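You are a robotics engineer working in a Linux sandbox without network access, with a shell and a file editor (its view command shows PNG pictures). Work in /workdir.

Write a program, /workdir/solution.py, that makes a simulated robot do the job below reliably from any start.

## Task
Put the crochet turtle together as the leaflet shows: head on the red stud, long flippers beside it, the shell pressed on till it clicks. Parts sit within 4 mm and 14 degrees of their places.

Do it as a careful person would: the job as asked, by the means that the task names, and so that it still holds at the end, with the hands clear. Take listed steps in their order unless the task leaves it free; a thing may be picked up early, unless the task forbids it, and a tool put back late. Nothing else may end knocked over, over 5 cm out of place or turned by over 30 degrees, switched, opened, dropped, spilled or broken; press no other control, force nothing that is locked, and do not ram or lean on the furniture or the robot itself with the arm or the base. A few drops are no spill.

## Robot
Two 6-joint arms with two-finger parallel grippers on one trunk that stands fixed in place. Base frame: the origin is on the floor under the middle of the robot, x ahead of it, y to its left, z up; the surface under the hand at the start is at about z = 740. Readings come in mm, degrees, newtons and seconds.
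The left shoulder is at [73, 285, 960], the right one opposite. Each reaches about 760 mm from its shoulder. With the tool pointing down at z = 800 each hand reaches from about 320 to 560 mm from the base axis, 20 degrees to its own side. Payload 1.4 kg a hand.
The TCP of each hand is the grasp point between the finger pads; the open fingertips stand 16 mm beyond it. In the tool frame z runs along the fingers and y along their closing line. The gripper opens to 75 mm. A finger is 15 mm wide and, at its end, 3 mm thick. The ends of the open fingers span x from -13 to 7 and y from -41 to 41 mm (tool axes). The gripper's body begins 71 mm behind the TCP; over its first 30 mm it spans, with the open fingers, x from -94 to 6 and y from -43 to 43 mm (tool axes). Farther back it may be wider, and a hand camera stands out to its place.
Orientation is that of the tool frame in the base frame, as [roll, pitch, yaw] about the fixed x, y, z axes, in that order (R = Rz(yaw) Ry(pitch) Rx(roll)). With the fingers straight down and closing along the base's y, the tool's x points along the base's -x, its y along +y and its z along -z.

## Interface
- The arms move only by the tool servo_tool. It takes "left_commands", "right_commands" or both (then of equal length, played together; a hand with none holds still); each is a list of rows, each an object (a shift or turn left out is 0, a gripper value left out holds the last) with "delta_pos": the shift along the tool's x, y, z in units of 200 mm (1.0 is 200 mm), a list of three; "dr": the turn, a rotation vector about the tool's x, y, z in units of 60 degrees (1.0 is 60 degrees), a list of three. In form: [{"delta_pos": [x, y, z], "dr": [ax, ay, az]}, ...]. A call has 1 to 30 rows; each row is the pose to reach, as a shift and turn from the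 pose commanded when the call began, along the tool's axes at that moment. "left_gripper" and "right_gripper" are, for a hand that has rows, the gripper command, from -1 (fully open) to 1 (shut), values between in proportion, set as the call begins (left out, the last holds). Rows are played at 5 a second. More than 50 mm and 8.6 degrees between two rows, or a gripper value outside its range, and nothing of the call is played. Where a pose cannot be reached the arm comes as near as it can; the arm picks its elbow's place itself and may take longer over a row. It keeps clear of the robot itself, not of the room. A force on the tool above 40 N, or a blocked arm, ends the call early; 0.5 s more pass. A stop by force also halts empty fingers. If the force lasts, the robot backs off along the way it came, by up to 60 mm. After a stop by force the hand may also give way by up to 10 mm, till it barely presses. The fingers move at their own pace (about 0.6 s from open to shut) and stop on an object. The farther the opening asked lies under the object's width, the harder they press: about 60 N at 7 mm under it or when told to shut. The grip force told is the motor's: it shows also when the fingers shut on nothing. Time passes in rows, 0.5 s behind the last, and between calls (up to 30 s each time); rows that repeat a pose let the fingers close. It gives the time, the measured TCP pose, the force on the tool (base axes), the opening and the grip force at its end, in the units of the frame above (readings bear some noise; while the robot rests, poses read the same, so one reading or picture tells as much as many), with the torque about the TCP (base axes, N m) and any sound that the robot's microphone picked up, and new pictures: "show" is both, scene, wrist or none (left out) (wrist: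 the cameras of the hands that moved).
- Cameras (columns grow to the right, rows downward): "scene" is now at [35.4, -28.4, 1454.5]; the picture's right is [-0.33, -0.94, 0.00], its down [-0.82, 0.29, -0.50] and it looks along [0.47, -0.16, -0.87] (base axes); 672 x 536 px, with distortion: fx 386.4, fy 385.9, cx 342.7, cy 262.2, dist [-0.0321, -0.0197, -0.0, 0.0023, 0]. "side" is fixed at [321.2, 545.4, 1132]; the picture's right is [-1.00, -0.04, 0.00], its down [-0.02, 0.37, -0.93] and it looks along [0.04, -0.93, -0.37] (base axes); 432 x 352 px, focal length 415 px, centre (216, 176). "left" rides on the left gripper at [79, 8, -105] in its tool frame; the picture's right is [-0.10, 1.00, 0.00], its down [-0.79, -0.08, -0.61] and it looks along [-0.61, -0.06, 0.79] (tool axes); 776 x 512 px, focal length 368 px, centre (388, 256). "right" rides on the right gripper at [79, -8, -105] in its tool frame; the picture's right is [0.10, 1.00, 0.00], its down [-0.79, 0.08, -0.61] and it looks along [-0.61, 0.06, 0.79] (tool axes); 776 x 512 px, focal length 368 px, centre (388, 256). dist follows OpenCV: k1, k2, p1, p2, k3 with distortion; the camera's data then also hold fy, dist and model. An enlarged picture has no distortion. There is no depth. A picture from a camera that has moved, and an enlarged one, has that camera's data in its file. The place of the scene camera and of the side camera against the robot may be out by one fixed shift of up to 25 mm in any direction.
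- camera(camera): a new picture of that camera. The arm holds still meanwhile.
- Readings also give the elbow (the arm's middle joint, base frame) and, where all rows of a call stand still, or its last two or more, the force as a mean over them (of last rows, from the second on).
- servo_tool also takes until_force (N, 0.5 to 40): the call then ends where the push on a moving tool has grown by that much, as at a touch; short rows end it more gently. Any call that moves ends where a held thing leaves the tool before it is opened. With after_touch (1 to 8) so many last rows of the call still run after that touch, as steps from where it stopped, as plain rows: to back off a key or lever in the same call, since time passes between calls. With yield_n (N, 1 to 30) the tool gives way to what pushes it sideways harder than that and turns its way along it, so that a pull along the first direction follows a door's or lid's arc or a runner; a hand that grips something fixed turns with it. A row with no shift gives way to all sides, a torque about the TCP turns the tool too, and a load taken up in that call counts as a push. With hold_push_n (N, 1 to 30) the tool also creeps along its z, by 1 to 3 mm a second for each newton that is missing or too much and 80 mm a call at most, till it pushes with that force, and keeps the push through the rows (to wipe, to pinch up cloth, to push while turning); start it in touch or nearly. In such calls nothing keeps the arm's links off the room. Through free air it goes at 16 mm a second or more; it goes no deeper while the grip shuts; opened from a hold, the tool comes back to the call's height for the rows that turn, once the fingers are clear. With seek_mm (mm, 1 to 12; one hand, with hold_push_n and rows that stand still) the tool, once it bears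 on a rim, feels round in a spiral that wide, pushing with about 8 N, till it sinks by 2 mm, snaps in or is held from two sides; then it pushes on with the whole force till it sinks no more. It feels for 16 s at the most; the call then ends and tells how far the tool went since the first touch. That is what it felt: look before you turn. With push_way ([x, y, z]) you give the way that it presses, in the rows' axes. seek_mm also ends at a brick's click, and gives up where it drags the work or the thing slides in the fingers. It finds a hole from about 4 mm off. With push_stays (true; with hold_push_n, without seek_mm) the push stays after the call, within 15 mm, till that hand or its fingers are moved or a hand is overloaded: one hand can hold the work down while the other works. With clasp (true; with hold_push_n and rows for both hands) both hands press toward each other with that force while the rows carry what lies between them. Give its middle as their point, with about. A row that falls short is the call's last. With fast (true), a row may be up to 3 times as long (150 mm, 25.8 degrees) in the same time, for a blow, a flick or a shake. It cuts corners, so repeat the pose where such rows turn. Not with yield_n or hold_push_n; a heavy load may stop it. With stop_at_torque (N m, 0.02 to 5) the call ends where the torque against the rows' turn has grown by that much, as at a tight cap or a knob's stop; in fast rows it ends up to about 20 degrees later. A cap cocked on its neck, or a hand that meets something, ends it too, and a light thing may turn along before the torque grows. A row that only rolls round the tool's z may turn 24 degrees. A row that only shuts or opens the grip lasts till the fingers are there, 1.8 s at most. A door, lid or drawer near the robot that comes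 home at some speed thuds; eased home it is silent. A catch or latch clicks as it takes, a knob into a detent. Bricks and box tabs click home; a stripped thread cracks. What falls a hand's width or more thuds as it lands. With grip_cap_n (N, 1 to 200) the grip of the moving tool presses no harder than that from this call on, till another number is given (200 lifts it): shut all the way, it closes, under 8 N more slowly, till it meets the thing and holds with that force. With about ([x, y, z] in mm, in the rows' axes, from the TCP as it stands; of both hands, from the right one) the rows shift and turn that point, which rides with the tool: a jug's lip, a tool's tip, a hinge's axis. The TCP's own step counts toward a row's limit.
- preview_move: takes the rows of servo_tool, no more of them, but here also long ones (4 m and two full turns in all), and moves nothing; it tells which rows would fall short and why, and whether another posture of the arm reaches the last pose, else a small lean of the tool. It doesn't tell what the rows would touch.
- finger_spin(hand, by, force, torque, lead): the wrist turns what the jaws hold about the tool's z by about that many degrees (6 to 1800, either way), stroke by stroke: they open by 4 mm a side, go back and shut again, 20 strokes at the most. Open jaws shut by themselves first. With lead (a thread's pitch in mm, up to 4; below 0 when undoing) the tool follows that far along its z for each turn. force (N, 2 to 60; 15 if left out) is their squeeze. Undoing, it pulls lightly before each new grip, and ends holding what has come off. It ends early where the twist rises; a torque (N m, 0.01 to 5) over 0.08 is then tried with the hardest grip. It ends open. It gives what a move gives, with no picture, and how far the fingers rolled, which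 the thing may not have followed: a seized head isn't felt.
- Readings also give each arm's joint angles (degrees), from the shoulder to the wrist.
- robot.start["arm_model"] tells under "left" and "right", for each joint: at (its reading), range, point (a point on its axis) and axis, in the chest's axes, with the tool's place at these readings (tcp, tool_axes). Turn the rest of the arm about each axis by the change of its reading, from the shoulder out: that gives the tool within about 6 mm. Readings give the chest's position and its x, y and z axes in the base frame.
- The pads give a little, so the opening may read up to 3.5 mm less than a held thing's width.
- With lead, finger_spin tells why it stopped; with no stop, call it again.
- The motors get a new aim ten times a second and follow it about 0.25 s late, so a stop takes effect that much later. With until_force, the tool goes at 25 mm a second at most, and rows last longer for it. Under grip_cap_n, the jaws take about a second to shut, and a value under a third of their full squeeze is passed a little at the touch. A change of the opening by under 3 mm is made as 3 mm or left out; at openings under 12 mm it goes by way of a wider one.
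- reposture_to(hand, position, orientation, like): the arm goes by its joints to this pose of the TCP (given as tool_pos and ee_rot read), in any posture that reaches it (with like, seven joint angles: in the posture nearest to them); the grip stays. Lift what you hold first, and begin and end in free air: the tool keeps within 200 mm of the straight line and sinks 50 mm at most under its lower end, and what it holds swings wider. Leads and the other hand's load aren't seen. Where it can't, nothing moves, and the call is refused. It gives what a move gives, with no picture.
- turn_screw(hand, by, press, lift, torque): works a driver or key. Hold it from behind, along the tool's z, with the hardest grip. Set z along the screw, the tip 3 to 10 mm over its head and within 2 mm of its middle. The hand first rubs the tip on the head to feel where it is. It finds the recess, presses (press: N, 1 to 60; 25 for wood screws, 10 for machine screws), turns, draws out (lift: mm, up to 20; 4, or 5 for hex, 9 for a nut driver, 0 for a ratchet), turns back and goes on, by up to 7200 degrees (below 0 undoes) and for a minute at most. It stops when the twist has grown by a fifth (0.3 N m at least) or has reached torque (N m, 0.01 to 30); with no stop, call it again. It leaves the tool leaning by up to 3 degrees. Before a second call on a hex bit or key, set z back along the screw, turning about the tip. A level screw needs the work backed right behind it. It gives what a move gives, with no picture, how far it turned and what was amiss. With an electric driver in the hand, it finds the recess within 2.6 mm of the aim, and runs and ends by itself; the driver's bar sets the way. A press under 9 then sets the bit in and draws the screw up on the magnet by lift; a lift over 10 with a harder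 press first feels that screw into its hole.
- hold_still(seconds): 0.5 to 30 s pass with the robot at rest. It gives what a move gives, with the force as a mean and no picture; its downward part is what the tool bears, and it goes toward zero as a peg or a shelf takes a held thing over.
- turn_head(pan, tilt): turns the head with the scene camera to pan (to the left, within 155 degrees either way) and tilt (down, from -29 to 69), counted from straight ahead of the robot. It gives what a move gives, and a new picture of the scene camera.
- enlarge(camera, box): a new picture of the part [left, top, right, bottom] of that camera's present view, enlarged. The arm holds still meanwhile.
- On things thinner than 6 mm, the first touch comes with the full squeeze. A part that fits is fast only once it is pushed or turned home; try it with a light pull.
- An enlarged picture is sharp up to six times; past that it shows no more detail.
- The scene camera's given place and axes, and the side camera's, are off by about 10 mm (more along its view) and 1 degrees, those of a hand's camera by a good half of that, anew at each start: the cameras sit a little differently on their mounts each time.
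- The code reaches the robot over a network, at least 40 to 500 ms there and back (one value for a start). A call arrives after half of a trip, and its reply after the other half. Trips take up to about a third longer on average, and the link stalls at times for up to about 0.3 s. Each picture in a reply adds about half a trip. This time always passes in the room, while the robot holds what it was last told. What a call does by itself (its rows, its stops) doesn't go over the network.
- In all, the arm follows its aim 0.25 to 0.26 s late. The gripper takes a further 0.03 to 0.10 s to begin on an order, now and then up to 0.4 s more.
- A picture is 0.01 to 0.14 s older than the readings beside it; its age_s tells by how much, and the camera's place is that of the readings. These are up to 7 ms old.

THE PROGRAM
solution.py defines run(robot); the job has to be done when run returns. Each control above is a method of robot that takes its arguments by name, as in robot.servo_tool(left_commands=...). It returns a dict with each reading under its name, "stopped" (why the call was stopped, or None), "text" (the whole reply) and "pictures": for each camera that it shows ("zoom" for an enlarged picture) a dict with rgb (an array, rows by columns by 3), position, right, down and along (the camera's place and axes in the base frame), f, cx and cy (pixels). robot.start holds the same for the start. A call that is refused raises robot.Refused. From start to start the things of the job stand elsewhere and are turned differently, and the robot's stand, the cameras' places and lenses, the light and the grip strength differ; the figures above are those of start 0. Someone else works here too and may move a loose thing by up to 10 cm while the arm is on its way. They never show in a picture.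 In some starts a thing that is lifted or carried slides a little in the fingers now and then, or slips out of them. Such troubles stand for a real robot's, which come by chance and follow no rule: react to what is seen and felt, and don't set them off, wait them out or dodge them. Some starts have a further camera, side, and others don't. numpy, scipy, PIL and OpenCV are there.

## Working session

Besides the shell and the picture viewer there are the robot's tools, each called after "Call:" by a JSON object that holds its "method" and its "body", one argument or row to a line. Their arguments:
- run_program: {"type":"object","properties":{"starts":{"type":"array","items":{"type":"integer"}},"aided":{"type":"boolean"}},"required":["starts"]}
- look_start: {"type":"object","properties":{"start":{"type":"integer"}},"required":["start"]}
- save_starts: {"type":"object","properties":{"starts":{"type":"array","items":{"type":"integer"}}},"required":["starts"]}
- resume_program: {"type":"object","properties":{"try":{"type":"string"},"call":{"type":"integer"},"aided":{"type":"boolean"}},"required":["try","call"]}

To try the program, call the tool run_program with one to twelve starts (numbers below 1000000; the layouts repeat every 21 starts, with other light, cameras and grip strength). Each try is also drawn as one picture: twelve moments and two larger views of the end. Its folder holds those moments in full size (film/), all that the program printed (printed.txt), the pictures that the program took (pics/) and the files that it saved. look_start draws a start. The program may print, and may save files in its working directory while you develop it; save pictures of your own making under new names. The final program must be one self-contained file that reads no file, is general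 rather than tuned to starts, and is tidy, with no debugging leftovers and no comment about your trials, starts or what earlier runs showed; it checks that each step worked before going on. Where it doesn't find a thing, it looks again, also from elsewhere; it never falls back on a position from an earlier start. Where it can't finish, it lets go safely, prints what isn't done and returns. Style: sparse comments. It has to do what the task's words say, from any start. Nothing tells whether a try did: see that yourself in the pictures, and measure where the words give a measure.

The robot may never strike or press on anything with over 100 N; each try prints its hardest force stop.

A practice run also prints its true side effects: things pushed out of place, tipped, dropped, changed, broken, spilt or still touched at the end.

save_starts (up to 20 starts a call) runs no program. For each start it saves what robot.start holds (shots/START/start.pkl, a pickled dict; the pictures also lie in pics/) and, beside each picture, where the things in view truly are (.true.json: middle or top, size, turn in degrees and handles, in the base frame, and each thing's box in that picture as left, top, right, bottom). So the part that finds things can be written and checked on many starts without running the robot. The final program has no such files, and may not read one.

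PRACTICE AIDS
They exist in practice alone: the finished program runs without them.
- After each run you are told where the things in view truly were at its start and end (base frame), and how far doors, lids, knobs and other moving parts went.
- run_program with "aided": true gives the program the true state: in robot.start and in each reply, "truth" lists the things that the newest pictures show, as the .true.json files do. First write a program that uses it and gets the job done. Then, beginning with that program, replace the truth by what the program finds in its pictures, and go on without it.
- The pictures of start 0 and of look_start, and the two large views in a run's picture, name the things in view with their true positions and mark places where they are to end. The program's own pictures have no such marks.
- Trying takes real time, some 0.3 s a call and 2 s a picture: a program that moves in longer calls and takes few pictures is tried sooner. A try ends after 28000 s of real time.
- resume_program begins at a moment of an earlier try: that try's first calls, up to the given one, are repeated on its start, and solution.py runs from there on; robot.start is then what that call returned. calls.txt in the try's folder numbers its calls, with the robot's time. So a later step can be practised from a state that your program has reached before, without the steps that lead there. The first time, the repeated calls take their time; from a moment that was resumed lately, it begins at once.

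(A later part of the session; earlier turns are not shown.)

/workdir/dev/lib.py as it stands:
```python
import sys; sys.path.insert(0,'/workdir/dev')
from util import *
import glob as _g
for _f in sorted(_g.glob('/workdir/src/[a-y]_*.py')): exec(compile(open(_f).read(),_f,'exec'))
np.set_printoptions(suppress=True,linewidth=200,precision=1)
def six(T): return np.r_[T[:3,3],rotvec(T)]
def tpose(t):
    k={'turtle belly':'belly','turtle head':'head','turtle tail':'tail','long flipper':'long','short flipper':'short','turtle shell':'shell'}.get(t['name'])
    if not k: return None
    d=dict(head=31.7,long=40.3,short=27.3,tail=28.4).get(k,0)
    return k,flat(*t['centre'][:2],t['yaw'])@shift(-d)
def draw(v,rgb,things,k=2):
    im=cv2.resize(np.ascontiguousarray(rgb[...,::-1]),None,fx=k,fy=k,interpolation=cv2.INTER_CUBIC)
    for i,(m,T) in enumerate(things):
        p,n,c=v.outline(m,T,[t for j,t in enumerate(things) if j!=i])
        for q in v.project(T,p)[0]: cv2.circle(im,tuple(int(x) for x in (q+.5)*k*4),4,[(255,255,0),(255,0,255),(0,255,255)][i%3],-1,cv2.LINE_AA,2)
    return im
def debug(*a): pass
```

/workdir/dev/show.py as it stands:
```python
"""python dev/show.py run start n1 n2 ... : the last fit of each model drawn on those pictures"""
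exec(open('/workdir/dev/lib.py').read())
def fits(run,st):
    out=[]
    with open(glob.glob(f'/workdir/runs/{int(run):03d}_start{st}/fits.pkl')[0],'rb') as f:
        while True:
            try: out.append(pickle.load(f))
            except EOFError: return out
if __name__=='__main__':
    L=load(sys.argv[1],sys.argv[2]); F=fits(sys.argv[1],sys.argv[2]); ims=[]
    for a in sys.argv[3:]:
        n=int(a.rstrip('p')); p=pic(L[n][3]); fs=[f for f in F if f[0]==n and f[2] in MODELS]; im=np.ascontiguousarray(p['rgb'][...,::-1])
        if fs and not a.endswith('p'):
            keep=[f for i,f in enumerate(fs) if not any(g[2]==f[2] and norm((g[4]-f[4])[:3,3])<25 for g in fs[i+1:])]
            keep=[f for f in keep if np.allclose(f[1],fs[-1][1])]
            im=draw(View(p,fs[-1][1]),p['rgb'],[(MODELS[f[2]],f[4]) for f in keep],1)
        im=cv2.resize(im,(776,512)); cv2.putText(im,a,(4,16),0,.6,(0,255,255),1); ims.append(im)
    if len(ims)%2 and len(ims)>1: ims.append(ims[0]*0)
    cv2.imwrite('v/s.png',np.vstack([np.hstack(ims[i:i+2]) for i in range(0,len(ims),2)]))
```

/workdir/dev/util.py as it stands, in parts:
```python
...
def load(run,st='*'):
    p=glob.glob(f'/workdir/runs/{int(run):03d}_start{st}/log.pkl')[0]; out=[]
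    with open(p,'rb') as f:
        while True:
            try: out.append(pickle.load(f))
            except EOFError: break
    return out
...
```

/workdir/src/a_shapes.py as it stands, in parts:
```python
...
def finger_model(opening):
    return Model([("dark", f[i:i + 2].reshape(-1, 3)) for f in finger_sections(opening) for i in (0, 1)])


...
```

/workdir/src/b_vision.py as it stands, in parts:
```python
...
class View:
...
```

View /workdir/runs/014_start31/film/02_87s.png

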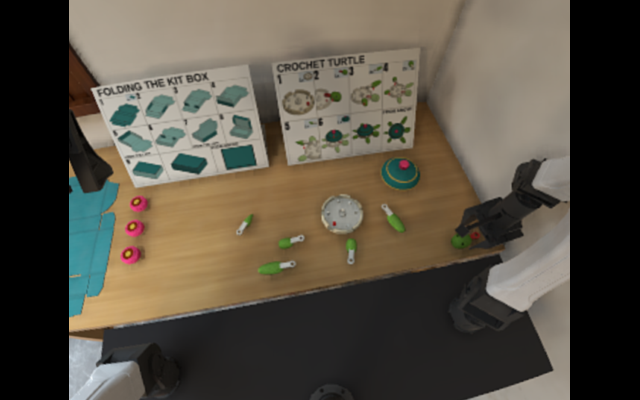

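```bash
cd /workdir && grep -h ' travel' runs/014_*/printed.txt runs/012*/printed.txt | awk '$5<0' | sort | uniq -c | sort -k6 -n | head -20; grep -h calibrate runs/01[1-4]*/printed.txt; grep -h -E ' (sight|load) ' runs/014_start{24,28,31}/printed.txt | awk '{ if ($2=="sight") print $2,$4,$5; else print $2,"x",$3}' | sort | awk '{k=$1" "$2; if(!(k in m)) {m[k]=1; c[k]=0}; if (c[k]<6) s[k]=s[k]" "$3; c[k]++} END{for(k in s) print k, c[k], s[k]}'; cat dev/t_surv.py; cat dev/surv_data.py
```

```text
[3] calibrate left 0.6965400644719613 [  80.     9.5 -102.4]
[4] calibrate right 0.7291568130131977 [  82.1   -7.  -102.2]
[3] calibrate left 0.6965400644719613 [  80.     9.5 -102.4]
[4] calibrate right 0.7394366197183099 [  82.1   -7.  -102.2]
[3] calibrate left 0.6397261843578144 [  76.8    3.1 -104.6]
[4] calibrate right 0.7906137184115524 [ 86.6  -9.6 -99.4]
[3] calibrate left 0.748875290766806 [ 71.5  10.3 -97.3]
[4] calibrate right 0.7144489038878323 [  79.4  -10.9 -102.3]
[3] calibrate left 0.6399080079606836 [  78.4   13.2 -106.2]
[4] calibrate right 0.796 [ 75.1  -0.3 -95.2]
[3] calibrate left 0.5003477643854766 [  86.8   -2.3 -119.7]
[4] calibrate right 0.6481481481481481 [  86.3   -6.9 -110.4]
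sight belly 13  0.03 0.59 0.62 0.62 0.72 0.73
sight short 20  0.73 0.77 0.78 0.78 0.79 0.79
sight shell 8  0.63 0.65 0.66 0.66 0.69 0.71
sight long 24  0.0 0.78 0.8 0.8 0.8 0.83
sight head 14  0.6 0.65 0.65 0.66 0.66 0.66
sight tail 14  0.81 0.83 0.84 0.84 0.85 0.87
load x 61  0.62 0.64 0.64 0.65 0.65 0.65
exec(open('/workdir/dev/surv_data.py').read())
import time
TB={}
for st in range(21,41):
    L=data(st); P=[pic(L[n][3]) for n in(6,7)]; TH=[x for x in map(tpose,L[5][3]['truth']) if x]; B=dict(TH)['belly']
    t0=time.time(); t=Table([View(p,told_pose(p)) for p in P]); dt=time.time()-t0
    raw,sc=t.match('belly',t.belly.pose,(20,20,30,1,1,20)); fix=B[:3,3]-raw[:3,3]
    t=Table([View(p,shift(*fix)@told_pose(p)) for p in P]); line=''
    for k,T in TH:
        c=[p for p in t.parts() if p.kind==k]
        if not c: line+=' %s MISSING'%k; continue
        p=min(c,key=lambda p:norm((p.pose-T)[:2,3])); line+=' %s %2.0f/%3.0f'%(k[:2],norm((p.pose-T)[:2,3]),0 if k=='shell' else wrap(yaw_of(p.pose)-yaw_of(T)))
    print(st,'%.1fs sc %.2f'%(dt,sc),fix.round(0),'near %.0f wall %.0f far %.0f'%(t.near,t.wall,t.far[(YS>-400)&(YS<300)].min()),line)
    TB[st]=dict(near=t.near,wall=t.wall,far=t.far,TH=TH)
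pickle.dump(TB,open('dev/tables.pkl','wb'))
exec(open('/workdir/dev/lib.py').read())
def data(st):
    L=load(6 if st==21 else 7 if st<32 else 8,st); return L
```

```bash
cd /workdir && wc -l src/*.py && ls -la src && export OMP_NUM_THREADS=1 OPENBLAS_NUM_THREADS=1 && python dev/show.py 14 31 3p 4p && python - <<'E'
__name__='x'
exec(open('/workdir/dev/show.py').read())
L=load(14,31); F=fits(14,31)
fs=[f for f in F if f[0]==3]
for f in fs[1::2]: print('%.2f'%f[5],(inv(f[4])@f[1])[:3,3])
p=pic(L[3][3]); best=max(fs,key=lambda f:f[5])
im=draw(View(p,best[1]),p['rgb'],[(finger_model(L[2][3]['left_opening']),best[4])],2); cv2.imwrite('v/s.png',im)
E
```

```text
  167 src/a_shapes.py
  200 src/b_vision.py
  180 src/c_hand.py
  147 src/d_table.py
  173 src/e_plan.py
  369 src/f_job.py
 1236 total
total 80
drwxr-xr-x 2 agent agent  4096 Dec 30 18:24 .
drwxr-xr-x 9 agent agent  4096 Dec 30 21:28 ..
-rw-r--r-- 1 agent agent  6400 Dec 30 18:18 a_shapes.py
-rw-r--r-- 1 agent agent 10067 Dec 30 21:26 b_vision.py
-rw-r--r-- 1 agent agent  9109 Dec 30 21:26 c_hand.py
-rw-r--r-- 1 agent agent  7534 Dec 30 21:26 d_table.py
-rw-r--r-- 1 agent agent  9763 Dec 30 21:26 e_plan.py
-rw-r--r-- 1 agent agent 17720 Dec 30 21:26 f_job.py
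0.34 [ 74.3   2.6 -98.9]
0.37 [  85.3   -2.6 -118.1]
0.30 [ 70.5   4.4 -92.8]
0.44 [  86.4   -2.5 -119.5]
0.28 [ 68.9   5.1 -90.4]
0.33 [  82.6   -1.5 -109.5]
0.36 [  85.5   -2.6 -118.5]
0.37 [  85.4   -2.6 -118.3]
0.50 [  86.8   -2.3 -119.7]
0.32 [  82.4   -1.7 -109.7]
0.11 [  76.3    4.4 -108.7]
0.09 [  73.5    8.3 -110.6]
0.34 [ 74.3   2.6 -98.9]
0.10 [  88.2   12.7 -123. ]
0.30 [ 69.    5.1 -90.4]
0.25 [  79.7   -2.3 -103. ]
0.14 [  88.8    5.4 -108.4]
0.27 [ 70.2   4.5 -92.4]
0.19 [  94.     7.2 -118.1]
0.29 [ 68.9   5.1 -90.4]
0.34 [  82.9   -1.5 -109.7]
0.48 [  86.8   -2.4 -119.6]
0.33 [ 74.3   2.6 -98.9]
0.33 [  82.9   -1.5 -109.2]
0.27 [ 69.    5.1 -90.4]
```

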